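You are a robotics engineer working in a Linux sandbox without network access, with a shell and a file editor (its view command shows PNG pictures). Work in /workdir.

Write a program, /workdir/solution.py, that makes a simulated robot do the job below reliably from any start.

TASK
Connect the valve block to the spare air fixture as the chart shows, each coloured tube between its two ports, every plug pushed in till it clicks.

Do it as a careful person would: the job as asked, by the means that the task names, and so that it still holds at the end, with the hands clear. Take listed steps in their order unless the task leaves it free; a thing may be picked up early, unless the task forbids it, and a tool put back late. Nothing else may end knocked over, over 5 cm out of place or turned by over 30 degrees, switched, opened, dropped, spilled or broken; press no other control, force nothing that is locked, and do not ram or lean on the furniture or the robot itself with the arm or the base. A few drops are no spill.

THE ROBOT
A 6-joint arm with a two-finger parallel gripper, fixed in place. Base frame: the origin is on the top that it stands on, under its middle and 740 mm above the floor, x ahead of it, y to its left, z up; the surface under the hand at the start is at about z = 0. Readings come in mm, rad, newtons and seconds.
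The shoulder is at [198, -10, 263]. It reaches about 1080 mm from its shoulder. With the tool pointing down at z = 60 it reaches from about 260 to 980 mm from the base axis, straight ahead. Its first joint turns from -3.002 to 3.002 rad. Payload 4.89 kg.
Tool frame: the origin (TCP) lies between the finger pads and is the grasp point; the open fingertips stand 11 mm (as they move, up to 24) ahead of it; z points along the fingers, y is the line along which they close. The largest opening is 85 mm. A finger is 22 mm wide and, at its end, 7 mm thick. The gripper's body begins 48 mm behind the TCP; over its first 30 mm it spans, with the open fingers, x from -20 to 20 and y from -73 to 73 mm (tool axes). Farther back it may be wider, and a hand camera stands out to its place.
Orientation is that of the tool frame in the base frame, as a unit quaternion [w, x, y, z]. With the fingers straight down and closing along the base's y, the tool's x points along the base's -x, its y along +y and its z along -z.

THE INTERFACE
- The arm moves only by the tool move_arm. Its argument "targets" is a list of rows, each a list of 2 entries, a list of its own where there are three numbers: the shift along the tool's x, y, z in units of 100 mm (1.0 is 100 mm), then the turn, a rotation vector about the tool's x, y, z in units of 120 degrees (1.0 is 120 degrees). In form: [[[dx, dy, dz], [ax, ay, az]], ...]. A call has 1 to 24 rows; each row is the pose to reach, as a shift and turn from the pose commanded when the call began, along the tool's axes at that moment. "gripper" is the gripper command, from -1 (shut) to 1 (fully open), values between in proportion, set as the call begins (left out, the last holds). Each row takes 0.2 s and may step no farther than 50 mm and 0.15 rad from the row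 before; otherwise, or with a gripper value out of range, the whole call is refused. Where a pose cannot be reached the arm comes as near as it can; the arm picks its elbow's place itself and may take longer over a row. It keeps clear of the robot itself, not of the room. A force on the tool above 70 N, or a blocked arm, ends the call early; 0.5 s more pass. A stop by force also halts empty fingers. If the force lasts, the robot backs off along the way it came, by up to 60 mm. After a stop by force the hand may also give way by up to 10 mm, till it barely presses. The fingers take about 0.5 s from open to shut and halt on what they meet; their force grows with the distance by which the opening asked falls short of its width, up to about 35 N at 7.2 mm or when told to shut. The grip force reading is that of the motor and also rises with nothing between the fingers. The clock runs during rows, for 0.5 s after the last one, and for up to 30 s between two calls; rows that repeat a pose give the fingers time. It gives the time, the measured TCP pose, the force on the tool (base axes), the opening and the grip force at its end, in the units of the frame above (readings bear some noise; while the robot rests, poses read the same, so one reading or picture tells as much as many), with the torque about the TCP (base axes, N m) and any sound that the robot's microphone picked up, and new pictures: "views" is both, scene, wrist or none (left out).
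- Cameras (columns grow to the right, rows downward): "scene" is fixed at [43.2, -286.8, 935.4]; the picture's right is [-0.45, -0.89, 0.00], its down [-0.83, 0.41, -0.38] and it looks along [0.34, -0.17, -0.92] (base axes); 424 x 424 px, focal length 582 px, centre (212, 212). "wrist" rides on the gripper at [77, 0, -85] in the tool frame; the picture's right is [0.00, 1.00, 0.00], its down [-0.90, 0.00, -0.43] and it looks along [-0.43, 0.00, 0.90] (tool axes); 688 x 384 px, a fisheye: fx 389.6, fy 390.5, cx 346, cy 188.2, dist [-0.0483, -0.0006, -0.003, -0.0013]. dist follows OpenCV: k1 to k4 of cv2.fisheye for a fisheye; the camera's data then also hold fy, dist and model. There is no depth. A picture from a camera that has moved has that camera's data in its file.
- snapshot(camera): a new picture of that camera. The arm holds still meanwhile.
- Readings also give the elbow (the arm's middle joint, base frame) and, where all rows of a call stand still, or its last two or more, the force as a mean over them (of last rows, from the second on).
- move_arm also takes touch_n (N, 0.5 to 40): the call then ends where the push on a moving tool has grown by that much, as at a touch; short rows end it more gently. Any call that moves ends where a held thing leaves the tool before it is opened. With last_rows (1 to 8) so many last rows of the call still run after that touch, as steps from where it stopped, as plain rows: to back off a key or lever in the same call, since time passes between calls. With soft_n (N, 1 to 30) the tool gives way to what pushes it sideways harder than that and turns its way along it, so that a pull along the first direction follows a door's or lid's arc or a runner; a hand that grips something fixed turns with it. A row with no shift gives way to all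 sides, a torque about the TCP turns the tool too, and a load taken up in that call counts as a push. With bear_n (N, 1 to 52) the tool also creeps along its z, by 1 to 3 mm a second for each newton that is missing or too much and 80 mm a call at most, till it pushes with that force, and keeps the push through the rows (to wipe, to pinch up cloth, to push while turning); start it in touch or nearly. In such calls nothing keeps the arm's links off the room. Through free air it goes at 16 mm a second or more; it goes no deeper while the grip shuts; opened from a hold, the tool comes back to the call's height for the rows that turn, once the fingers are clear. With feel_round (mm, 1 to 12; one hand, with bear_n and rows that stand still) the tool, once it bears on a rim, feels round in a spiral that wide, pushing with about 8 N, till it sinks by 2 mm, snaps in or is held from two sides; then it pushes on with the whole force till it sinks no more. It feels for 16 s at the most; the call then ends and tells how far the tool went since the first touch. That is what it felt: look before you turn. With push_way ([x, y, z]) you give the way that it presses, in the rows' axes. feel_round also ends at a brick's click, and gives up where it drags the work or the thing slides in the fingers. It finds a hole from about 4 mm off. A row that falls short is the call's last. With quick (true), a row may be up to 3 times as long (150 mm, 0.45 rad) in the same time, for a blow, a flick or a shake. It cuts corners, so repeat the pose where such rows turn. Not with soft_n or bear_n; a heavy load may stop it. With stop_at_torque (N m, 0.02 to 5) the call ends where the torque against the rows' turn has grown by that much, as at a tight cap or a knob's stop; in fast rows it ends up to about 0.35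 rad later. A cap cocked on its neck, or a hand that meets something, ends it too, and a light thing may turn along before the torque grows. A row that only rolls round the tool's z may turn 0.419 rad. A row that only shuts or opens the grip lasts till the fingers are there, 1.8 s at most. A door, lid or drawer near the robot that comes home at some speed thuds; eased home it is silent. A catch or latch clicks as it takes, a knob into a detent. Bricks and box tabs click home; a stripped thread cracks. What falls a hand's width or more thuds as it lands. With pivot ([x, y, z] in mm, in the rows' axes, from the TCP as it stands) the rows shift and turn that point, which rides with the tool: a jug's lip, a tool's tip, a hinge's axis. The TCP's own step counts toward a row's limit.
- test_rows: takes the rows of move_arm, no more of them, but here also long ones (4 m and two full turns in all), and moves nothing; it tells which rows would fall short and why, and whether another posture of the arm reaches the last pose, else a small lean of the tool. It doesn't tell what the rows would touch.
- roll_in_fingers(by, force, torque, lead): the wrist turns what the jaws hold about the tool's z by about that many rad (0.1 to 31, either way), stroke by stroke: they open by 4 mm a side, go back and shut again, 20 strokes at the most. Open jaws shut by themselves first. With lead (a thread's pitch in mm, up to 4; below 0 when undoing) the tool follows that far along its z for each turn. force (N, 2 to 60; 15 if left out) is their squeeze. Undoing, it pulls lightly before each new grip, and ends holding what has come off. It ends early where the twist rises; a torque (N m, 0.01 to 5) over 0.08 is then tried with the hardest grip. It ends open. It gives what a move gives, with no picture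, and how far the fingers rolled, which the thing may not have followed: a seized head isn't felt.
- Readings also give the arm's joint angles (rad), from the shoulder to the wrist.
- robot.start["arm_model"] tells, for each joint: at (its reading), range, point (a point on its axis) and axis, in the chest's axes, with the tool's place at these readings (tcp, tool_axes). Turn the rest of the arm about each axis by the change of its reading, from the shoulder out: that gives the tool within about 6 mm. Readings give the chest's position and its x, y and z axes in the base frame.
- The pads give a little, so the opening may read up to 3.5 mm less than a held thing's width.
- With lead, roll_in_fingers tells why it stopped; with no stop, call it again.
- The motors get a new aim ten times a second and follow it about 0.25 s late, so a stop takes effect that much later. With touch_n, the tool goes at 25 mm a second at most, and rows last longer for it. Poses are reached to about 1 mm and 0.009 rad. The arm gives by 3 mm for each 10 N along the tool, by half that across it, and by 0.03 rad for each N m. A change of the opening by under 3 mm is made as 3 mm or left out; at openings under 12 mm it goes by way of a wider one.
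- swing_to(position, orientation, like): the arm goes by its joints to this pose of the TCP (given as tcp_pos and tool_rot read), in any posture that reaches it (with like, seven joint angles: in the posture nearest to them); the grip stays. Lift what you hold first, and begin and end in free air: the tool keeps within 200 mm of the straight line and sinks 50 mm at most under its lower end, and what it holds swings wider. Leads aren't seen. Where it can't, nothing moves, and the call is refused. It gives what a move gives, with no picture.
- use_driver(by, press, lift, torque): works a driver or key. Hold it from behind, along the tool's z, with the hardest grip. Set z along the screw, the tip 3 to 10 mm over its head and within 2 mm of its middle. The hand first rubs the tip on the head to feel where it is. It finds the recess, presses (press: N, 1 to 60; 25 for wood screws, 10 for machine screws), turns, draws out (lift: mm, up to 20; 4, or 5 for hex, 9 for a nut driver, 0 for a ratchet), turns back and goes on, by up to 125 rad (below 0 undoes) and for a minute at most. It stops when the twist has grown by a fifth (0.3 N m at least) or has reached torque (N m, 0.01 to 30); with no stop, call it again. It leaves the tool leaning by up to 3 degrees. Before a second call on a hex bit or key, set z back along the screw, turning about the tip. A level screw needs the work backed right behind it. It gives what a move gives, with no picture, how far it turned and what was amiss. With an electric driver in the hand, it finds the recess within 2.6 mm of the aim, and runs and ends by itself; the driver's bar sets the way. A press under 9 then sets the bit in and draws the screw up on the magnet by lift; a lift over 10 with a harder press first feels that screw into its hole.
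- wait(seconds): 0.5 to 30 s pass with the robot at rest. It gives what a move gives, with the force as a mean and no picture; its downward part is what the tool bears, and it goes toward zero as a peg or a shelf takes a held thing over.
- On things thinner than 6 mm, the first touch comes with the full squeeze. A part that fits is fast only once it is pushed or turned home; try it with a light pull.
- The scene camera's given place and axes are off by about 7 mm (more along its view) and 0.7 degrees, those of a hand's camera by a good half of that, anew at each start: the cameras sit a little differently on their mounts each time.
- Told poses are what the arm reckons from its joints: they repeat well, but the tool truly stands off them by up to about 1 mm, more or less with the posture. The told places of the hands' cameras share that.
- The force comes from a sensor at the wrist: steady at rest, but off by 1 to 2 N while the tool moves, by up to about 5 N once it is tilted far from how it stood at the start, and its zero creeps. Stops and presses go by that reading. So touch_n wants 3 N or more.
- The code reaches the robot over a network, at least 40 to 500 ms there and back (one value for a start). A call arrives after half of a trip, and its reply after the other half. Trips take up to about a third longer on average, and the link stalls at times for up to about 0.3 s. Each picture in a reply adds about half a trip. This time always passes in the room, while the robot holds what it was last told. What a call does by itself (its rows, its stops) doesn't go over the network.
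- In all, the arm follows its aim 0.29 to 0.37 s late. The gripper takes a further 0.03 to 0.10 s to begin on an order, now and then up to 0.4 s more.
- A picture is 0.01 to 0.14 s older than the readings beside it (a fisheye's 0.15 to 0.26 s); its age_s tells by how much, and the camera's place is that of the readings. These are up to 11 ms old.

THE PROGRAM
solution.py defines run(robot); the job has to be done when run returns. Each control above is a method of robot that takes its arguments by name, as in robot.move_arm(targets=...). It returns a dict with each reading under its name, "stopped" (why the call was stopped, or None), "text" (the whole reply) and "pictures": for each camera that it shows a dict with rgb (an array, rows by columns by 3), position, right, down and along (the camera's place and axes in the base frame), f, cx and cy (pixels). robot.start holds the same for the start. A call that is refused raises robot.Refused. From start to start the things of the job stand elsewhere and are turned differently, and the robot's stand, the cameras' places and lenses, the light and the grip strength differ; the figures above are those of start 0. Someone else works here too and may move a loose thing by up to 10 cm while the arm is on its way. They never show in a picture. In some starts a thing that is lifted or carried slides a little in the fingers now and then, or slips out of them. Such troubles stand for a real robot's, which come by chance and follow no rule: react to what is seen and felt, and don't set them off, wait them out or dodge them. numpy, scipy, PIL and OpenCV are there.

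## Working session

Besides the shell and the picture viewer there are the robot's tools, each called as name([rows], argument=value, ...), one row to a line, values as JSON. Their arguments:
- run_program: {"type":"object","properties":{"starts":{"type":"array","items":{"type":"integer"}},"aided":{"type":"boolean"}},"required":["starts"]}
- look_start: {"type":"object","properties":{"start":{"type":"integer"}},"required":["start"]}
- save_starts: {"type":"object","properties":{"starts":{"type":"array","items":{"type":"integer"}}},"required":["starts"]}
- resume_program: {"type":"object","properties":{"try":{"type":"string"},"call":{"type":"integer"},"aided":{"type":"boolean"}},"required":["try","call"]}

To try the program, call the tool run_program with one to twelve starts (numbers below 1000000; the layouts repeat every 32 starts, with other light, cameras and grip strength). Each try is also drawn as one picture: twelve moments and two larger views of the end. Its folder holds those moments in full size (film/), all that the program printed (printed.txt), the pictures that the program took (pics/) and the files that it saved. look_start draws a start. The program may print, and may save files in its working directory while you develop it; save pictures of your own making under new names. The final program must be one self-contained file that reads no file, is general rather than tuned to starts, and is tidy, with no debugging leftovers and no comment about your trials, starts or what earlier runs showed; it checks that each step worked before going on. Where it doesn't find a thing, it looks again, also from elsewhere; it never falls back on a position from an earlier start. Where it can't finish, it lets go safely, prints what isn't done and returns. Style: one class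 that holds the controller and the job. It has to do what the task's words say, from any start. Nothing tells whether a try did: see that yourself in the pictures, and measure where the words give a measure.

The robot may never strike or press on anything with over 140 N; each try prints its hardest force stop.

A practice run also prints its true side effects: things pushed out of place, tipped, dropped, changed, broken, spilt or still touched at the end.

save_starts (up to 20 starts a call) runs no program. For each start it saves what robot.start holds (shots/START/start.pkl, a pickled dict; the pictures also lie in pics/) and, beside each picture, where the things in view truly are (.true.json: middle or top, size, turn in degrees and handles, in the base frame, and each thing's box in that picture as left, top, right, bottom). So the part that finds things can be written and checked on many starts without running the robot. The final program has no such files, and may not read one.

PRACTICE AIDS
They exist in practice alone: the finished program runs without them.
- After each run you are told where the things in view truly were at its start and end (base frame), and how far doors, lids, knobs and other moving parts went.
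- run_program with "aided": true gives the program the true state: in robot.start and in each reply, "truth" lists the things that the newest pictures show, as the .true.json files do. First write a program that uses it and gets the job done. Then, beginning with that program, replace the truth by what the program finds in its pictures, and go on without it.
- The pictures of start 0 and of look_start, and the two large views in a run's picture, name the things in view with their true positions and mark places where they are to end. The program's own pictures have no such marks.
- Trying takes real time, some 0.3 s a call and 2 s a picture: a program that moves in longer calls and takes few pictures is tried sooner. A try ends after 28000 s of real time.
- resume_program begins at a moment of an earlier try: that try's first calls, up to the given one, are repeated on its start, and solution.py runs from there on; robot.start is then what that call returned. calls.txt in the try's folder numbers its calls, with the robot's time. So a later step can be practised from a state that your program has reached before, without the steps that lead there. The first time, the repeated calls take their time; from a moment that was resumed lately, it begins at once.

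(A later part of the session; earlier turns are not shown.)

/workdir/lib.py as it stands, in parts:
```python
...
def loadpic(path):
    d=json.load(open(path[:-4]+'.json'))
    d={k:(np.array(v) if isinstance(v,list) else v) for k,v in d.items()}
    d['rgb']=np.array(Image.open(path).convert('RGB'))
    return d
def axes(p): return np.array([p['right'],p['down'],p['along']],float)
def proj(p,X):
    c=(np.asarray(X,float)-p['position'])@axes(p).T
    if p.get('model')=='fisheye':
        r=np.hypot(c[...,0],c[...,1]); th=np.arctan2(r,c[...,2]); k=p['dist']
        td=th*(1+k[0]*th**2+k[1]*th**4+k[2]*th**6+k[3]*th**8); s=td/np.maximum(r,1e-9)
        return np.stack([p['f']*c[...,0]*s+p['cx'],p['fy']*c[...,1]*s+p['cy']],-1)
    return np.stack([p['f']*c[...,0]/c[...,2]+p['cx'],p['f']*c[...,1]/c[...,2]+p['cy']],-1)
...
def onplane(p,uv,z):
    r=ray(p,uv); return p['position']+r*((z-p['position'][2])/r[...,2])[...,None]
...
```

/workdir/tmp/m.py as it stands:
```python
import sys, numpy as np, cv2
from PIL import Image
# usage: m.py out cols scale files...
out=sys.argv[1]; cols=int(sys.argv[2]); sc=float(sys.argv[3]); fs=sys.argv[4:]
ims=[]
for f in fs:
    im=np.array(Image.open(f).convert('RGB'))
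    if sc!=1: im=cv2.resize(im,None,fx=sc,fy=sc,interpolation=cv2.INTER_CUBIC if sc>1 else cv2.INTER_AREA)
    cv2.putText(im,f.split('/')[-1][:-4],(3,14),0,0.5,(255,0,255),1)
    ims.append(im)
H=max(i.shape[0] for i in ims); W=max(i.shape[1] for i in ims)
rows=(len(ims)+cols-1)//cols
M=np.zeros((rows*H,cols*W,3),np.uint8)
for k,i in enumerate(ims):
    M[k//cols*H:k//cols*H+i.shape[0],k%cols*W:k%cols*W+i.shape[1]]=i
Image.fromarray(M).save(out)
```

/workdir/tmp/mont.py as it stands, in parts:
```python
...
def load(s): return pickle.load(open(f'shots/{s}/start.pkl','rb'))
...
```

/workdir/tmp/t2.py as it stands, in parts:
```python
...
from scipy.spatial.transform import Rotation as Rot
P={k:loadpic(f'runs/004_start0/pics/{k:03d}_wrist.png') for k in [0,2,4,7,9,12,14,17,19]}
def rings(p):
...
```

View /workdir/tmp/a.png

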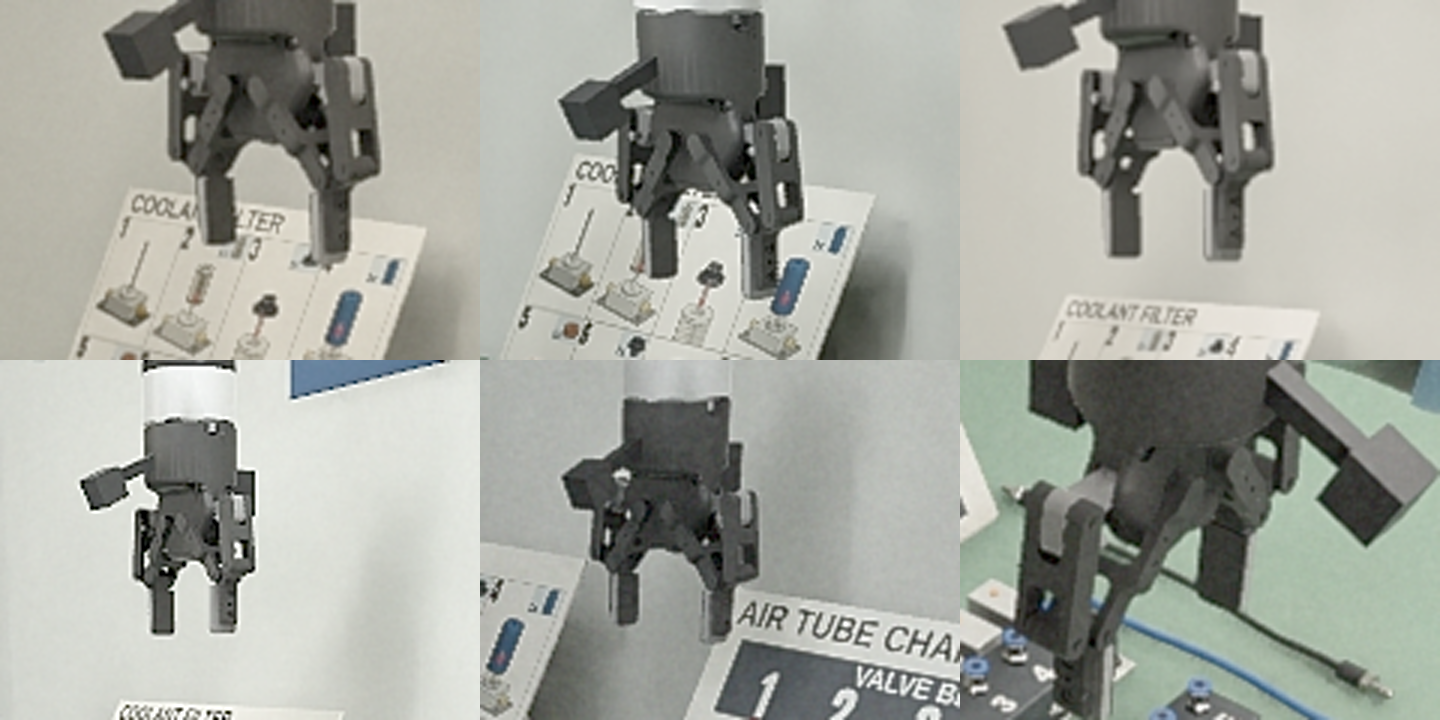

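```bash
cd /workdir && cat > tmp/t3.py <<'E'
import sys; sys.path.insert(0,'.')
from lib import *
from scipy.spatial.transform import Rotation as Rot
x=np.array([0.82,3.45+2,-7.03,-0.03,0.6,0.16])
def corr(p,x):
    q=dict(p); A=axes(p); q['position']=p['position']+x[:3]@A
    q['right'],q['down'],q['along']=Rot.from_rotvec(np.radians(x[3:6])).as_matrix().T@A
    return q
def patch(p,o,a,b,na,nb,res):
    X=o+a*((np.arange(na)-na//2)*res)[None,:,None]+b*((np.arange(nb)-nb//2)*res)[:,None,None]
    uv=proj(p,X).astype(np.float32); im=cv2.remap(p['rgb'],uv[...,0],uv[...,1],cv2.INTER_CUBIC)
    for k in range(-40,41):
        i=int(na//2+k/res)
        if 0<=i<na: im[:(14 if k%5==0 else 6),i]=(255,0,255)
        i=int(nb//2+k/res)
        if 0<=i<nb: im[i,:(14 if k%5==0 else 6)]=(255,0,255)
    return im
x0=np.array([0.82,3.45,-7.03,-0.03,0.6,0.16])
ex,ey,ez=np.eye(3)
ims=[patch(corr(loadpic(f'runs/004_start0/pics/{k:03d}_wrist.png'),x0),np.array([280.1,-447,52.5]),ex,ey,300,300,0.08) for k in [2,7,9,12]]
top=np.hstack(ims)
x1=np.array([0.82+2,3.45,-7.03,-0.03,0.6,0.16])
p=corr(loadpic('runs/005_start0/pics/004_wrist.png'),x1)
d=np.array([np.cos(np.radians(184)),np.sin(np.radians(184)),0]); n=np.cross(ez,d)
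a=patch(p,np.array([149,-283,6.]),d,n,600,300,0.08)
p=corr(loadpic('runs/004_start0/pics/019_wrist.png'),x1)
b=patch(p,np.array([352,-215,6.]),ex,ey,600,300,0.08)
p=corr(loadpic('runs/008_start0/pics/016_wrist.png'),x1)
h=np.array([np.cos(np.radians(120)),np.sin(np.radians(120)),0])
c=patch(p,np.array([280,-373,59.]),ez,h,600,300,0.08)
p=corr(loadpic('runs/007_start0/pics/009_wrist.png'),x1)
e=patch(p,np.array([280,-375,72.]),ez,h,600,300,0.08)
Image.fromarray(np.vstack([top,np.hstack([a,b]),np.hstack([c,e])])).save('tmp/a.png')
E
python3 tmp/t3.py
```

```text
(no output)
```

View /workdir/tmp/a.png

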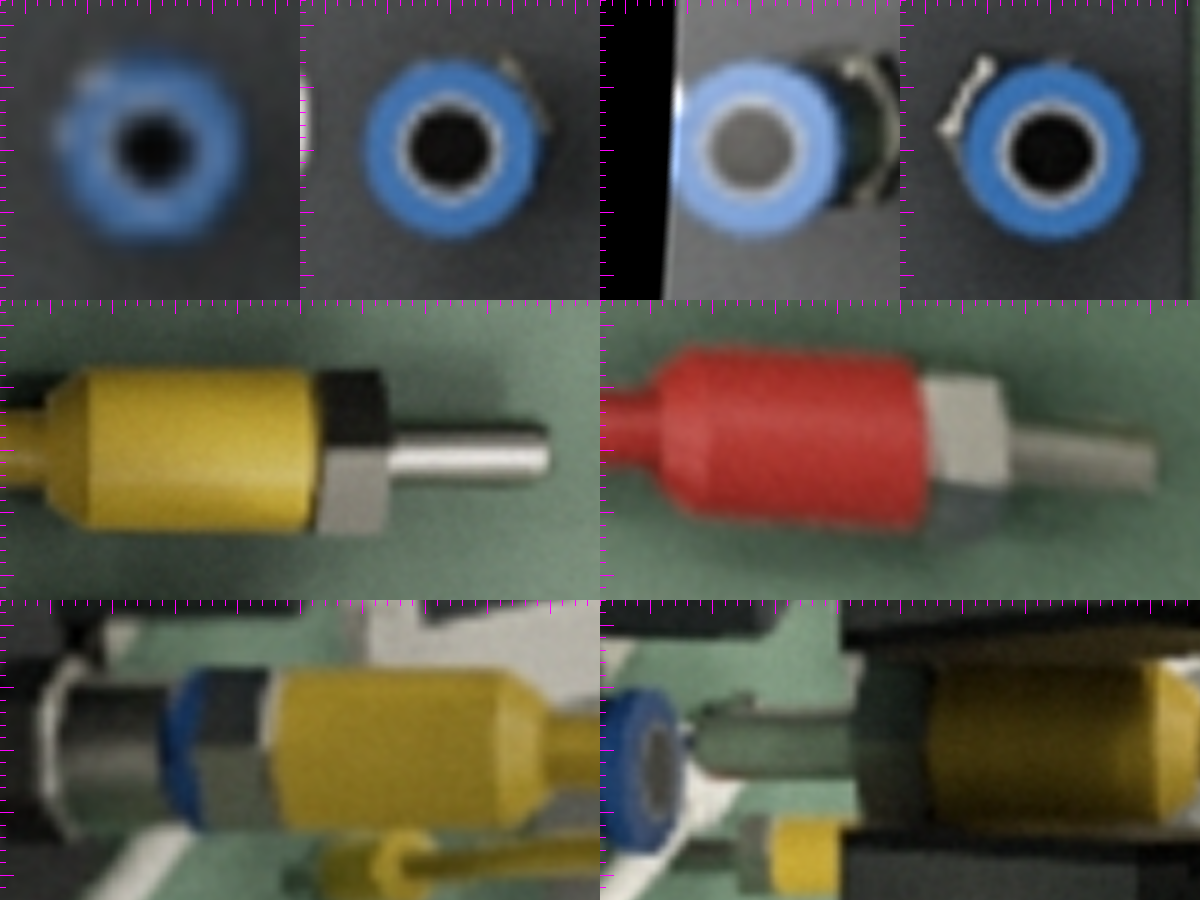

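```bash
cd /workdir && cat > core.py <<'E'
import cv2
import numpy as np
from scipy import ndimage
from scipy.optimize import least_squares
from scipy.spatial.transform import Rotation

UP = np.array([0.0, 0.0, 1.0])
PITCH = 36.0
PORT_Z = 54.0
FLIP = np.diag([1.0, -1.0, -1.0])
CAMERA_AT = np.array([77.0, 0.0, -85.0])
CAMERA_AIM = np.array([-0.35, 0.0, 0.937])


class Trouble(Exception):
    pass


def unit(v):
    return np.asarray(v, float) / np.linalg.norm(v)


def heading(azimuth):
    a = np.radians(azimuth)
    return np.array([np.cos(a), np.sin(a), 0.0])


def bearing(v):
    return float(np.degrees(np.arctan2(v[1], v[0])))


def nearest_turn(angle, to):
    return to + (angle - to + 180.0) % 360.0 - 180.0


def frame(angles):
    return Rotation.from_euler('ZYX', angles, degrees=True).as_matrix() @ FLIP


class Core:
    def __init__(self, robot):
        self.robot = robot
        self.now = robot.start
        self.mount = np.zeros(6)

    @property
    def pos(self):
        return np.array(self.now['tcp_pos'], float)

    @property
    def rot(self):
        return Rotation.from_quat(np.roll(self.now['tool_rot'], -1)).as_matrix()

    @property
    def angles(self):
        angles = Rotation.from_matrix(self.rot @ FLIP).as_euler('ZYX', degrees=True)
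        joints = np.degrees(self.now['joint angles'])
        angles[0] = nearest_turn(angles[0], 180.0 + joints[0] - joints[6])
        return angles

    def between(self, stops, step, turn):
        poses, (p0, a0) = [], (self.pos, self.angles)
        for p1, a1 in stops:
            p1, a1 = np.asarray(p1, float), np.asarray(a1, float)
            count = int(max(np.linalg.norm(p1 - p0) / step, np.abs(a1 - a0).sum() / turn)) + 1
            poses += [(p0 + (p1 - p0) * t, a0 + (a1 - a0) * t) for t in np.arange(1, count + 1) / count]
            p0, a0 = p1, a1
        return poses

    def rows(self, poses):
        here, rot = self.pos, self.rot
        return [[(rot.T @ (p - here) / 100.0).tolist(),
                 (Rotation.from_matrix(rot.T @ frame(a)).as_rotvec(degrees=True) / 120.0).tolist()]
                for p, a in poses]

    def reachable(self, stops):
        poses = self.between(stops, 1000.0, 70.0)
        try:
            return 'fall short' not in self.robot.test_rows(targets=self.rows(poses))['text']
        except self.robot.Refused:
            return False

    def move(self, stops, step=38.0, turn=7.0, rest=0, **options):
        poses = self.between(stops, step, turn)
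        poses += poses[-1:] * rest
        while poses:
            self.now = self.robot.move_arm(targets=self.rows(poses[:24]), **options)
            poses = poses[24:]
            if self.now['stopped'] or 'out of reach' in self.now['text']:
                return False
        return True

    def camera(self, picture, mount=None):
        mount = self.mount if mount is None else mount
        axes = np.array([picture['right'], picture['down'], picture['along']], float)
        if picture.get('model') != 'fisheye':
            return np.asarray(picture['position'], float), axes
        turn = Rotation.from_rotvec(mount[3:], degrees=True).as_matrix()
        return picture['position'] + mount[:3] @ axes, turn.T @ axes

    def project(self, picture, points, mount=None):
        place, axes = self.camera(picture, mount)
        c = (points - place) @ axes.T
        if picture.get('model') == 'fisheye':
            side = np.maximum(np.hypot(c[..., 0], c[..., 1]), 1e-9)
            theta = np.arctan2(side, c[..., 2])
            scale = theta * np.polyval(np.r_[picture['dist'][::-1], 1.0], theta ** 2) / side
        else:
            scale = 1.0 / np.maximum(c[..., 2], 1e-3)
        pixels = np.stack([picture['cx'] + picture['f'] * c[..., 0] * scale,
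                           picture['cy'] + picture.get('fy', picture['f']) * c[..., 1] * scale], -1)
        pixels[c[..., 2] < 10.0] = -99.0
        return pixels

    def sample(self, picture, image, points, outside=0.0):
        pixels = self.project(picture, points).astype(np.float32)
        return cv2.remap(image, pixels[..., 0], pixels[..., 1], cv2.INTER_LINEAR, borderValue=(outside,) * 4)

    @staticmethod
    def level_grid(centre, half, cell):
        g = np.arange(-int(half / cell), int(half / cell) + 1) * cell
        return np.stack(np.broadcast_arrays(centre[0] + g[None, :], centre[1] + g[:, None], centre[2]), -1)

    @staticmethod
    def view_of(target, azimuth, lean, distance):
        angles = (azimuth, lean, 0.0)
        return target - frame(angles) @ (CAMERA_AT + distance * CAMERA_AIM), angles

    def snap(self):
        return self.robot.snapshot(camera='wrist')['pictures']['wrist']

    def find_rows(self, picture):
        place, axes = self.camera(picture)
        if axes[2, 2] > -0.1:
            return None
        cell = 1.5
        grid = self.level_grid(place + axes[2] * (PORT_Z - place[2]) / axes[2, 2], 450.0, cell)
        tone = np.log(picture['rgb'].astype(np.float32) + 12.0)
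        blue = tone[..., 2] - 0.5 * (tone[..., 0] + tone[..., 1])
        top = self.sample(picture, blue - np.median(blue) - 0.1, grid).clip(0.0, 0.5)
        radius = np.linalg.norm(self.level_grid(np.zeros(3), 16.0, cell), axis=-1)
        ring, halo = (radius > 3.5) & (radius < 7.5), (radius > 11.0) & (radius < 16.0)
        kernel = (ring / ring.sum() - 2.5 * halo / halo.sum()).astype(np.float32)
        score = cv2.GaussianBlur(cv2.filter2D(top, -1, kernel), (0, 0), 1.0)
        peaks = (score == ndimage.maximum_filter(score, 9)) & (score > 0.03)
        spots, weights = grid[peaks], np.minimum(score[peaks], 0.2)
        lines = []
        for i, j in zip(*np.triu_indices(len(spots), 1)):
            if abs(np.linalg.norm(spots[i] - spots[j]) - 4 * PITCH) < 14.0:
                line = np.linspace(spots[i], spots[j], 5)
                misses = np.linalg.norm(line[:, None] - spots[None], axis=2)
                hits = misses.min(1) < 4.0
                if hits.sum() >= 4:
                    lines.append((weights[misses.argmin(1)][hits].sum(), line))
        best, pair = 0.0, None
        for i, j in zip(*np.triu_indices(len(lines), 1)):
            (wa, a), (wb, b) = lines[i], lines[j]
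            along, offset = unit(a[4] - a[0]), b[2] - a[2]
            parallel = along @ unit(b[4] - b[0])
            if abs(parallel) > 0.9 and abs(along @ offset) < 60.0 and 60.0 < np.linalg.norm(offset) < 200.0 and wa + wb > best:
                best, pair = wa + wb, np.array([a, b if parallel > 0 else b[::-1]])
        return pair

    def bore_pixel(self, picture, port, search):
        cell = 0.4
        grid = self.level_grid(port, search + 6.4, cell)
        rgb = self.sample(picture, picture['rgb'].astype(np.float32), grid)
        radius = np.linalg.norm(self.level_grid(np.zeros(3), 6.4, cell), axis=-1)
        collar = np.clip(radius - 2.8, 0.0, 1.0).astype(np.float32)
        mask = (radius < 6.2).astype(np.float32)
        score = np.nan_to_num(cv2.matchTemplate(rgb[..., 2], collar, cv2.TM_CCOEFF_NORMED, mask=mask), posinf=0, neginf=0)
        blue = cv2.matchTemplate(rgb[..., 2] - rgb[..., 0], collar * mask / (collar * mask).sum(), cv2.TM_CCORR)
        row, col = np.unravel_index(np.argmax(score * (blue > 0.5 * blue.max())), score.shape)
        if score[row, col] < 0.8 or blue[row, col] < 10.0 or min(row, col) < 1 or max(row, col) > len(score) - 2:
            return None
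        shift = [0.5 * (a - c) / min(a - 2 * b + c, -1e-9)
                 for a, b, c in (score[row, col - 1:col + 2], score[row - 1:row + 2, col])]
        offset = (np.array([col, row]) + shift - (len(score) - 1) / 2) * cell
        return self.project(picture, port + np.r_[offset, 0.0])

    def calibrate(self, pictures, ports):
        ports = ports.reshape(-1, 3)
        for search in (16.0, 3.0):
            seen = []
            for picture in pictures:
                pixels = [self.bore_pixel(picture, port, search) for port in ports]
                found = [i for i, pixel in enumerate(pixels) if pixel is not None]
                if found:
                    seen.append((picture, found, np.array([pixels[i] for i in found])))

            def misfit(x):
                where = x[6:].reshape(-1, 3)
                parts = [(self.project(picture, where[found], x[:6]) - pixels).ravel() for picture, found, pixels in seen]
                even = np.diff(where.reshape(2, 5, 3), 2, axis=1).ravel()
                return np.concatenate(parts + [2.0 * even, x[:3] / 12.0, x[3:6] / 1.2])

            fit = least_squares(misfit, np.r_[self.mount, ports.ravel()], loss='soft_l1', f_scale=0.5)
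            self.mount, ports = fit.x[:6], fit.x[6:].reshape(-1, 3)
        count = sum(len(found) for _, found, _ in seen)
        return ports.reshape(2, 5, 3), count, np.abs(fit.fun[:2 * count])
E
cat core.py > solution.py; cat >> solution.py <<'E'
import pickle, json
np.set_printoptions(precision=2,suppress=True,linewidth=200)
def run(robot):
    c=Core(robot)
    rows=c.find_rows(robot.start['pictures']['scene'])
    mid=rows.mean((0,1))
    c.move([(np.r_[c.pos[:2],max(c.pos[2],330)],c.angles)])
    pics=[]
    for k,(az,lean,dist) in enumerate([(180,-22,370),(235,5,215),(180,25,230),(135,-30,230),(90,0,260),(20,-15,250)]):
        ok=c.move([c.view_of(mid,az,lean,dist)],rest=1)
        pics.append(c.snap())
        if not ok: print('short',k,c.now['text'])
        if k==0:
            rows=c.find_rows(pics[0]); mid=rows.mean((0,1))
    ports,n,res=c.calibrate(pics,rows)
    print(c.mount,n,res.mean(),res.max()); print(ports.reshape(2,15))
    more=[]
    for off,az,lean,dist in [([0,230,-50],90,-25,380),([0,200,-50],180,-22,380),([0,-230,-50],180,-22,380),([230,0,70],180,15,330)]:
        ok=c.move([c.view_of(mid+off,az,lean,dist)],rest=1)
        if not ok: print('short',off,c.now['text'])
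        o=robot.snapshot(camera='wrist'); more.append(o['pictures']['wrist']); more[-1]['truth']=o.get('truth')
    pickle.dump(dict(pics=pics,more=more,ports=ports,mount=c.mount,rows=rows),open('survey.pkl','wb'))
E
```

```text
(no output)
```

run_program(starts=[0,1], aided=true)

```text
start 0: the program ran to its end; ended at 48 s after 21 calls; force stops 0; side effects: none; picture: runs/009_start0/film.png
truly, at the start (base frame, mm): red air tube middle [209.0, -222.0, 4.0]; red plug middle [352.0, -215.0, 6.0], turned -87.0 degrees; red plug middle [65.0, -232.0, 6.0], turned -87.0 degrees; blue air tube middle [251.0, -675.0, 4.0]; blue plug middle [391.0, -711.0, 6.0], turned -105.0 degrees; blue plug middle [113.0, -635.0, 6.0], turned -105.0 degrees; yellow air tube middle [293.0, -270.0, 4.0]; yellow plug middle [436.0, -262.0, 6.0], turned -86.0 degrees; yellow plug middle [149.0, -283.0, 6.0], turned -86.0 degrees; black air tube middle [299.0, -615.0, 4.0]; black plug middle [441.0, -634.0, 6.0], turned -99.0 degrees; black plug middle [157.0, -592.0, 6.0], turned -99.0 degrees; white air tube middle [272.0, -305.0, 4.0]; white plug middle [416.0, -299.0, 6.0], turned -87.0 degrees; white plug middle [128.0, -315.0, 6.0], turned -87.0 degrees
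truly, at the end (base frame, mm): red air tube middle [209.0, -222.0, 4.0]; red plug middle [352.0, -215.0, 6.0], turned -87.0 degrees; blue air tube middle [251.0, -675.0, 4.0]; blue plug middle [391.0, -711.0, 6.0], turned -105.0 degrees; blue plug middle [113.0, -635.0, 6.0], turned -105.0 degrees; yellow air tube middle [293.0, -270.0, 4.0]; yellow plug middle [436.0, -262.0, 6.0], turned -86.0 degrees; yellow plug middle [149.0, -283.0, 6.0], turned -86.0 degrees; black air tube middle [299.0, -615.0, 4.0]; black plug middle [441.0, -634.0, 6.0], turned -99.0 degrees; black plug middle [157.0, -592.0, 6.0], turned -99.0 degrees; white air tube middle [272.0, -305.0, 4.0]; white plug middle [416.0, -299.0, 6.0], turned -87.0 degrees; white plug middle [128.0, -315.0, 6.0], turned -87.0 degrees; tube chart middle [613.0, -453.0, 133.0], turned -91.0 degrees
[ 2.5   3.68 -7.15  0.05  0.58  0.26] 58 0.09845137100859702 0.3852529900011632
[[ 279.9  -517.26   52.66  279.92 -481.29   52.67  279.94 -445.33   52.68  279.97 -409.37   52.7   280.   -373.41   52.73]
 [ 384.8  -517.32   56.56  384.8  -481.36   56.61  384.82 -445.41   56.67  384.85 -409.47   56.72  384.86 -373.51   56.76]]

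start 1: the program ran to its end; ended at 41 s after 21 calls; force stops 0; side effects: none; picture: runs/009_start1/film.png
truly, at the start (base frame, mm): red air tube middle [219.0, -335.0, 7.0]; red plug middle [342.0, -261.0, 6.0], turned -54.0 degrees; red plug middle [93.0, -406.0, 6.0], turned -61.0 degrees; blue air tube middle [213.0, -681.0, 4.0]; blue plug middle [350.0, -725.0, 6.0], turned -109.0 degrees; blue plug middle [77.0, -633.0, 6.0], turned -109.0 degrees; yellow air tube middle [207.0, -432.0, 4.0]; yellow plug middle [344.0, -388.0, 6.0], turned -71.0 degrees; yellow plug middle [76.0, -490.0, 6.0], turned -64.0 degrees; black air tube middle [318.0, -754.0, 4.0]; black plug middle [459.0, -723.0, 6.0], turned -78.0 degrees; black plug middle [177.0, -782.0, 6.0], turned -78.0 degrees; white air tube middle [285.0, -329.0, 4.0]; white plug middle [421.0, -376.0, 6.0], turned -107.0 degrees; white plug middle [145.0, -294.0, 6.0], turned -100.0 degrees; tube chart middle [624.0, -545.0, 133.0], turned -90.0 degrees
truly, at the end (base frame, mm): red air tube middle [219.0, -335.0, 7.0]; red plug middle [342.0, -261.0, 6.0], turned -54.0 degrees; red plug middle [93.0, -406.0, 6.0], turned -61.0 degrees; blue air tube middle [213.0, -681.0, 4.0]; blue plug middle [350.0, -725.0, 6.0], turned -109.0 degrees; blue plug middle [77.0, -633.0, 6.0], turned -109.0 degrees; yellow air tube middle [207.0, -432.0, 4.0]; yellow plug middle [344.0, -388.0, 6.0], turned -71.0 degrees; yellow plug middle [76.0, -490.0, 6.0], turned -64.0 degrees; black air tube middle [318.0, -754.0, 4.0]; black plug middle [459.0, -723.0, 6.0], turned -78.0 degrees; black plug middle [177.0, -782.0, 6.0], turned -78.0 degrees; white air tube middle [285.0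, -329.0, 4.0]; white plug middle [421.0, -376.0, 6.0], turned -107.0 degrees; white plug middle [145.0, -294.0, 6.0], turned -100.0 degrees; tube chart middle [624.0, -545.0, 133.0], turned -90.0 degrees
[ 0.96 -2.49 -0.51 -0.19  0.68  0.26] 58 0.1147605282633868 0.3216445610922847
[[ 280.89 -616.69   53.43  280.78 -580.79   53.26  280.66 -544.88   53.12  280.52 -508.97   53.    280.38 -473.05   52.88]
 [ 385.6  -616.41   57.53  385.51 -580.5    57.4   385.41 -544.57   57.28  385.3  -508.62   57.17  385.21 -472.67   57.06]]
```

```bash
cd /workdir; d=$(ls -d runs/* | tail -1); ls $d; for d in $(ls -d runs/* | tail -2); do cat $d/printed.txt; done;  python3 tmp/m.py tmp/a.png 3 0.7 $(ls $d/pics/*wrist.png | tail -10)
```

```text
calls.txt
film
film.png
pics
printed.txt
solution.py
survey.pkl
[ 2.5   3.68 -7.15  0.05  0.58  0.26] 58 0.09845137100859702 0.3852529900011632
[[ 279.9  -517.26   52.66  279.92 -481.29   52.67  279.94 -445.33   52.68  279.97 -409.37   52.7   280.   -373.41   52.73]
 [ 384.8  -517.32   56.56  384.8  -481.36   56.61  384.82 -445.41   56.67  384.85 -409.47   56.72  384.86 -373.51   56.76]]
[ 0.96 -2.49 -0.51 -0.19  0.68  0.26] 58 0.1147605282633868 0.3216445610922847
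[[ 280.89 -616.69   53.43  280.78 -580.79   53.26  280.66 -544.88   53.12  280.52 -508.97   53.    280.38 -473.05   52.88]
 [ 385.6  -616.41   57.53  385.51 -580.5    57.4   385.41 -544.57   57.28  385.3  -508.62   57.17  385.21 -472.67   57.06]]
```

View /workdir/tmp/a.png

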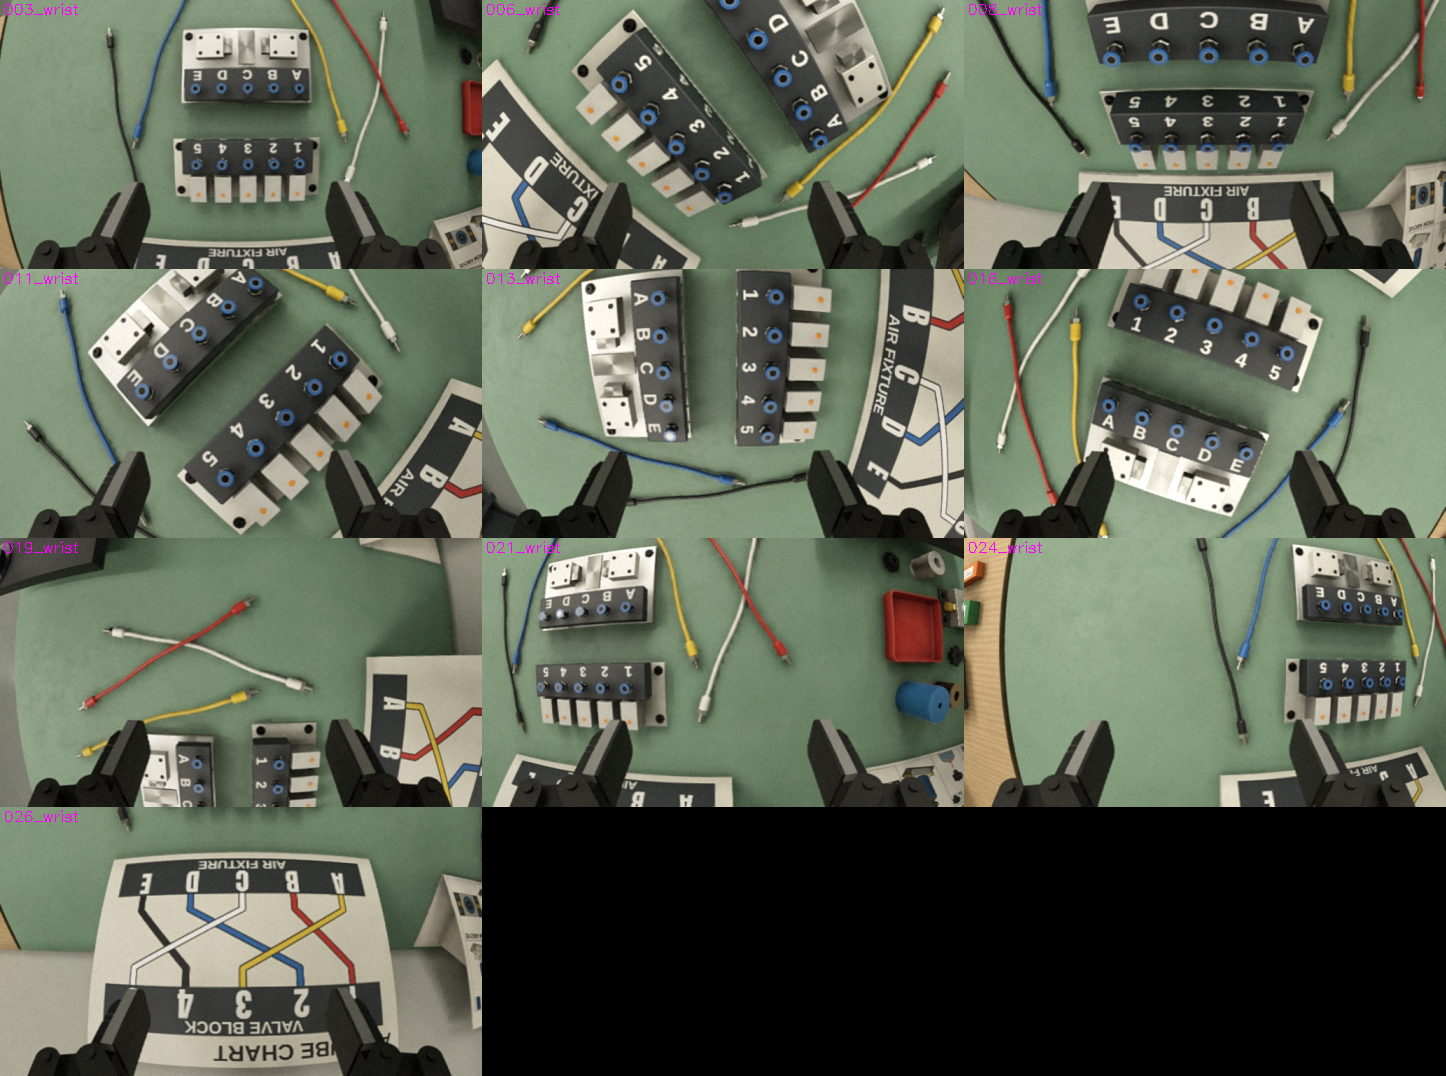

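```bash
cd /workdir && cat > tmp/t4.py <<'E'
import sys; sys.path.insert(0,'.')
from lib import *
import pickle
from scipy.spatial.transform import Rotation as Rot
S=pickle.load(open('runs/009_start1/survey.pkl','rb')); x=S['mount']
def corr(p):
    q=dict(p); A=axes(p); q['position']=p['position']+x[:3]@A
    q['right'],q['down'],q['along']=Rot.from_rotvec(np.radians(x[3:6])).as_matrix().T@A
    return q
p=corr(S['more'][3])
for uv in [(115/.7,(860-807)/.7),(369/.7,(860-807)/.7)]: print(onplane(p,np.array(uv),0))
im=S['more'][3]['rgb']
# intersect rays of top edge with z=265
for uv in [(90/.7,(1049-807)/.7),(398/.7,(1049-807)/.7),(243/.7,(1067-807)/.7)]: print(onplane(p,np.array(uv),265))
print([t for t in S['more'][3]['truth'] if 'chart' in t['name'] or 'leaf' in t['name']])
E
python3 tmp/t4.py
cat > exp2.py <<'E'
import pickle, json
np.set_printoptions(precision=1,suppress=True,linewidth=200)
class X(Core):
    def show(s,tag):
        o=s.now
        ex=[l[:90] for l in o['text'].split('\n') if not l.startswith(('time','tcp_pos','tool_rot','force:','wrist_t','finger','joint','elbow','chest','mean f'))]
        print(tag,'t',o['time'],s.pos,s.angles,'F',o['force'],'gap',o['finger_gap'],ex)
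    def truth(s,col,cam='wrist'):
        o=s.robot.snapshot(camera=cam)
        return [t for t in o['truth'] if t['name']==col+' plug']
    def grip(s,mm): s.move([(s.pos,s.angles)],rest=1,gripper=max(-1,mm/42.5-1))
    def pick(s,tip,d,depth):
        az=nearest_turn(bearing(d),110); el=np.degrees(np.arcsin(-d[2])); ang=np.array([az,el-45,0.]); R=frame(ang)
        u=(R[:,0]-R[:,2])/2**.5
        corner=tip-d*(22.5+depth)-u*depth
        p=corner-R@np.array([-11,0,24.])
        s.tip=R.T@(tip-p)
        s.move([(np.r_[s.pos[:2],max(s.pos[2],270)],s.angles),(np.r_[p[:2],270],ang),(p+UP*60,ang)],gripper=-0.35,rest=1); s.snap()
        s.move([(p+UP*20,ang)],rest=1); s.snap()
        s.move([(p,ang)],step=4,rest=1); s.snap()
        s.grip(0); s.show('grip'); s.snap()
    def at(s,tip,az,lean):
        ang=np.array([az,lean,0.]); return tip-frame(ang)@s.tip,ang
    def insert(s,port,az):
        s.move([s.at(port+UP*8,az,45)],rest=1); s.snap()
        s.move([s.at(port+UP*2,az,45)],step=3,rest=1)
        s.now=s.robot.move_arm(targets=[[[0,0,0],[0,0,0]]]*3,bear_n=20,feel_round=4,push_way=list(s.rot.T@(-UP))); s.show('feel')
        print('  tip-port',s.pos+s.rot@s.tip-port)
        s.grip(26); s.snap()
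        s.move([(s.pos+heading(az)*30+UP*25,s.angles),(s.pos+heading(az)*45+UP*120,s.angles),(s.pos+heading(az)*20+UP*200,s.angles*[1,0.3,1])])
def run(robot):
    c=X(robot)
    c.mount=np.array([2.5,3.68,-7.15,0.05,0.58,0.26])
    F={k:np.array([280,-373.4-36*i,52.7]) for i,k in enumerate('ABCDE')}; V={k+1:np.array([384.8,-373.5-36*k,56.7]) for k in range(5)}
    first={'white':([128,-315,6],183),'blue':([113,-635,6],165),'black':([157,-592,6],171),'red':([65,-232,6],183),'yellow':([149,-283,6],184)}
    for col,f,v,flop,l1,l2 in [('white','C',5,-62,190,0),('blue','D',2,-62,185,15),('black','E',4,-60,180,15),('red','B',1,62,200,0),('yellow','A',3,62,210,-15)]:
        print('==',col)
        cen,az=first[col]; d=heading(az)
        c.pick(np.array(cen)+20*d,d,5.3)
        P=F[f]; out=heading(flop)
        here=c.pos+c.rot@c.tip
        c.move([c.at(here+UP*100+[40,0,0],az,-45),c.at(here+UP*330+[120,0,0],az,-10),c.at(np.r_[(P+out*150)[:2],350],l1,30)]); c.show('high'); print(c.truth(col,'scene'))
        c.move([c.at(P+out*150+UP*90,l1,45)],step=20); c.show('low'); print(c.truth(col,'scene'))
        c.move([c.at(P+out*110+UP*40,l1,45),c.at(P+UP*25,l1,45)],step=15); c.show('over'); print(c.truth(col,'scene'))
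        c.insert(P,l1)
        T=c.truth(col,'scene'); 
        c.move([c.view_of(np.r_[(P+out*210)[:2],10],nearest_turn(flop+90,110),-10,330)],rest=1)
        T=[t for t in c.truth(col) if np.hypot(*(t['centre']-P)[:2])>30]; print(T)
        t=T[0]; h=heading(t['yaw']+90); h*=np.sign(h@(t['centre']-P)); tl=np.radians(min(t['tilt'],180-t['tilt']))
        d=h*np.sin(tl)-UP*np.cos(tl); tip=np.array(t['centre'])+20*d
        c.pick(tip,d,min(9,5.3+(90-np.degrees(tl))/5))
        a0=c.angles[0]; Q=V[v]; al=bearing(Q-P); fl=bearing(tip-P)
        base=np.r_[P[:2],0]
        stops=[c.at(base+heading(fl)*215+UP*80,a0,c.angles[1]),c.at(base+heading(fl)*205+UP*170,fl,-25),c.at(base+heading(fl)*175+UP*250,fl,-45)]
        stops+=[c.at(base+heading(a)*175+UP*250,a,-45) for a in np.linspace(fl,al,5)[1:]]
        c.move(stops,step=20); c.show('swung'); c.robot.snapshot(camera='scene')
        r=np.linalg.norm((Q-P)[:2])
        c.move([c.at(base+heading(al)*(r+55)+UP*170,(al+l2)/2,0),c.at(base+heading(al)*(r+20)+UP*110,l2,35),c.at(Q+UP*25,l2,45)],step=20); c.show('over2'); c.robot.snapshot(camera='scene')
        c.insert(Q,l2)
        c.move([c.view_of(np.array([332,-445,100]),90,10,330)],rest=1); print(c.truth(col))
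E
cat core.py exp2.py > solution.py
```

```text
[ 532.32183322 -756.14525914    0.        ]
[ 531.08554855 -331.33424861    0.        ]
[ 664.93555385 -742.11067547  265.        ]
[ 673.394578   -336.10946357  265.        ]
[ 677.15739913 -544.81931571  265.        ]
[{'name': 'tube chart', 'centre': [624.0, -545.0, 133.0], 'size': [420.0, 193.0, 265.0], 'yaw': -90.0, 'tilt': 0, 'foot_top_z': [0.0, 265.0]}]
```

run_program(starts=[0], aided=true)

```text
start 0: the program ran to its end; ended at 500 s after 235 calls; force stops 0; side effects: none; picture: runs/010_start0/film.png
truly, at the start (base frame, mm): red air tube middle [209.0, -222.0, 4.0]; red plug middle [352.0, -215.0, 6.0], turned -87.0 degrees; red plug middle [65.0, -232.0, 6.0], turned -87.0 degrees; blue air tube middle [251.0, -675.0, 4.0]; blue plug middle [391.0, -711.0, 6.0], turned -105.0 degrees; blue plug middle [113.0, -635.0, 6.0], turned -105.0 degrees; yellow air tube middle [293.0, -270.0, 4.0]; yellow plug middle [436.0, -262.0, 6.0], turned -86.0 degrees; yellow plug middle [149.0, -283.0, 6.0], turned -86.0 degrees; black air tube middle [299.0, -615.0, 4.0]; black plug middle [441.0, -634.0, 6.0], turned -99.0 degrees; black plug middle [157.0, -592.0, 6.0], turned -99.0 degrees; white air tube middle [272.0, -305.0, 4.0]; white plug middle [416.0, -299.0, 6.0], turned -87.0 degrees; white plug middle [128.0, -315.0, 6.0], turned -87.0 degrees
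truly, at the end (base frame, mm): red air tube middle [209.0, -222.0, 4.0]; red plug middle [352.0, -215.0, 6.0], turned -87.0 degrees; red plug middle [65.0, -232.0, 6.0], turned -87.0 degrees; blue air tube middle [337.0, -450.0, 134.0]; blue plug middle [385.0, -409.0, 63.0], turned -67.0 degrees; blue plug middle [280.0, -481.0, 59.0], turned -84.0 degrees; yellow air tube middle [341.0, -400.0, 133.0]; yellow plug middle [385.0, -445.0, 63.0], turned -133.0 degrees; yellow plug middle [280.0, -373.0, 59.0], turned -60.0 degrees; black air tube middle [337.0, -505.0, 136.0]; black plug middle [385.0, -481.0, 63.0], turned -47.0 degrees; black plug middle [280.0, -517.0, 59.0], turned -90.0 degrees; white air tube middle [338.0, -472.0, 133.0]; white plug middle [385.0, -517.0, 63.0], turned -85.0 degrees; white plug middle [280.0, -445.0, 59.0], turned -80.0 degrees; tube chart middle [645.0, -451.0, 133.0], turned -92.0 degrees
, 'yaw': -87.0, 'tilt': 90, 'foot_top_z': [0.0, 12.0]}, {'name': 'red plug', 'centre': [65.0, -232.0, 6.0], 'size': [14.0, 12.0, 40.0], 'yaw': -87.0, 'tilt': 90, 'foot_top_z': [0.0, 12.0]}]
== yellow
grip t 416.5 [ 165.9 -282.    25.2] [183.9 -45.    0.3] F [2.0, -0.5, 2.2] gap 14.0 []
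high t 422.3 [ 343.  -247.3  390.9] [209.9  30.1  -0.1] F [0.1, 0.3, 0.6] gap 14.0 []
[{'name': 'yellow plug', 'centre': [355.0, -240.0, 370.0], 'size': [14.0, 12.0, 40.0], 'yaw': -60.0, 'tilt': 15, 'foot_top_z': [349.0, 391.0]}]
low t 426.4 [ 332.9 -250.5  179.4] [210.   44.9   0.1] F [0.0, 0.4, 2.1] gap 14.0 []
[{'name': 'yellow plug', 'centre': [440.0, -189.0, 20.0], 'size': [14.0, 12.0, 40.0], 'yaw': -61.0, 'tilt': 6, 'foot_top_z': [-1.0, 41.0]}, {'name': 'yellow plug', 'centre': [349.0, -241.0, 163.0], 'size': [14.0, 12.0, 40.0], 'yaw': -60.0, 'tilt': 1, 'foot_top_z': [143.0, 183.0]}]
over t 430.9 [ 263.2 -383.   114.4] [209.8  44.9  -0.1] F [0.4, 0.8, 1.9] gap 14.0 []
[{'name': 'yellow plug', 'centre': [417.0, -225.0, 15.0], 'size': [14.0, 12.0, 40.0], 'yaw': -40.0, 'tilt': 50, 'foot_top_z': [-4.0, 33.0]}, {'name': 'yellow plug', 'centre': [280.0, -374.0, 98.0], 'size': [14.0, 12.0, 40.0], 'yaw': -60.0, 'tilt': 1, 'foot_top_z': [78.0, 118.0]}]
feel t 442.2 [ 262.9 -382.5   74.2] [210.2  48.7   0.5] F [0.9, 0.1, 3.7] gap 14.0 ['the tool went since the first touch: [-0.6, 0.1, -13.8]', 'heard: snap', 'stopped in row 3: it sank and bears again, or is held from two sides; the commanded pose i']
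  tip-port [  1.9   1.6 -14.2]
[{'name': 'yellow plug', 'centre': [428.0, -217.0, 13.0], 'size': [14.0, 12.0, 40.0], 'yaw': -36.0, 'tilt': 58, 'foot_top_z': [-5.0, 30.0]}]
grip t 466.7 [ 422.8 -225.3   37.2] [ 53.9 -13.   -0.2] F [0.5, 0.1, 0.5] gap 13.5 []
swung t 474.7 [ 391.6 -448.9  266.2] [-34.2 -45.1  -0.2] F [1.0, 0.8, 0.4] gap 12.4 []
over2 t 479.9 [ 399.  -449.4  121.7] [-15.   45.4   0.1] F [2.9, -0.6, 3.0] gap 12.4 []
feel t 488.9 [ 403.  -449.9   84.2] [-14.8  47.6   0.9] F [2.9, -0.2, 3.3] gap 12.4 ['the tool went since the first touch: [1.8, -0.6, -13.2]', 'heard: snap', 'stopped in row 3: it sank and bears again, or is held from two sides; the commanded pose i']
  tip-port [  1.4   0.7 -12.4]
[{'name': 'yellow plug', 'centre': [385.0, -445.0, 63.0], 'size': [14.0, 12.0, 40.0], 'yaw': -133.0, 'tilt': 1, 'foot_top_z': [43.0, 83.0]}, {'name': 'yellow plug', 'centre': [280.0, -373.0, 59.0], 'size': [14.0, 12.0, 40.0], 'yaw': -60.0, 'tilt': 0, 'foot_top_z': [39.0, 79.0]}]
```

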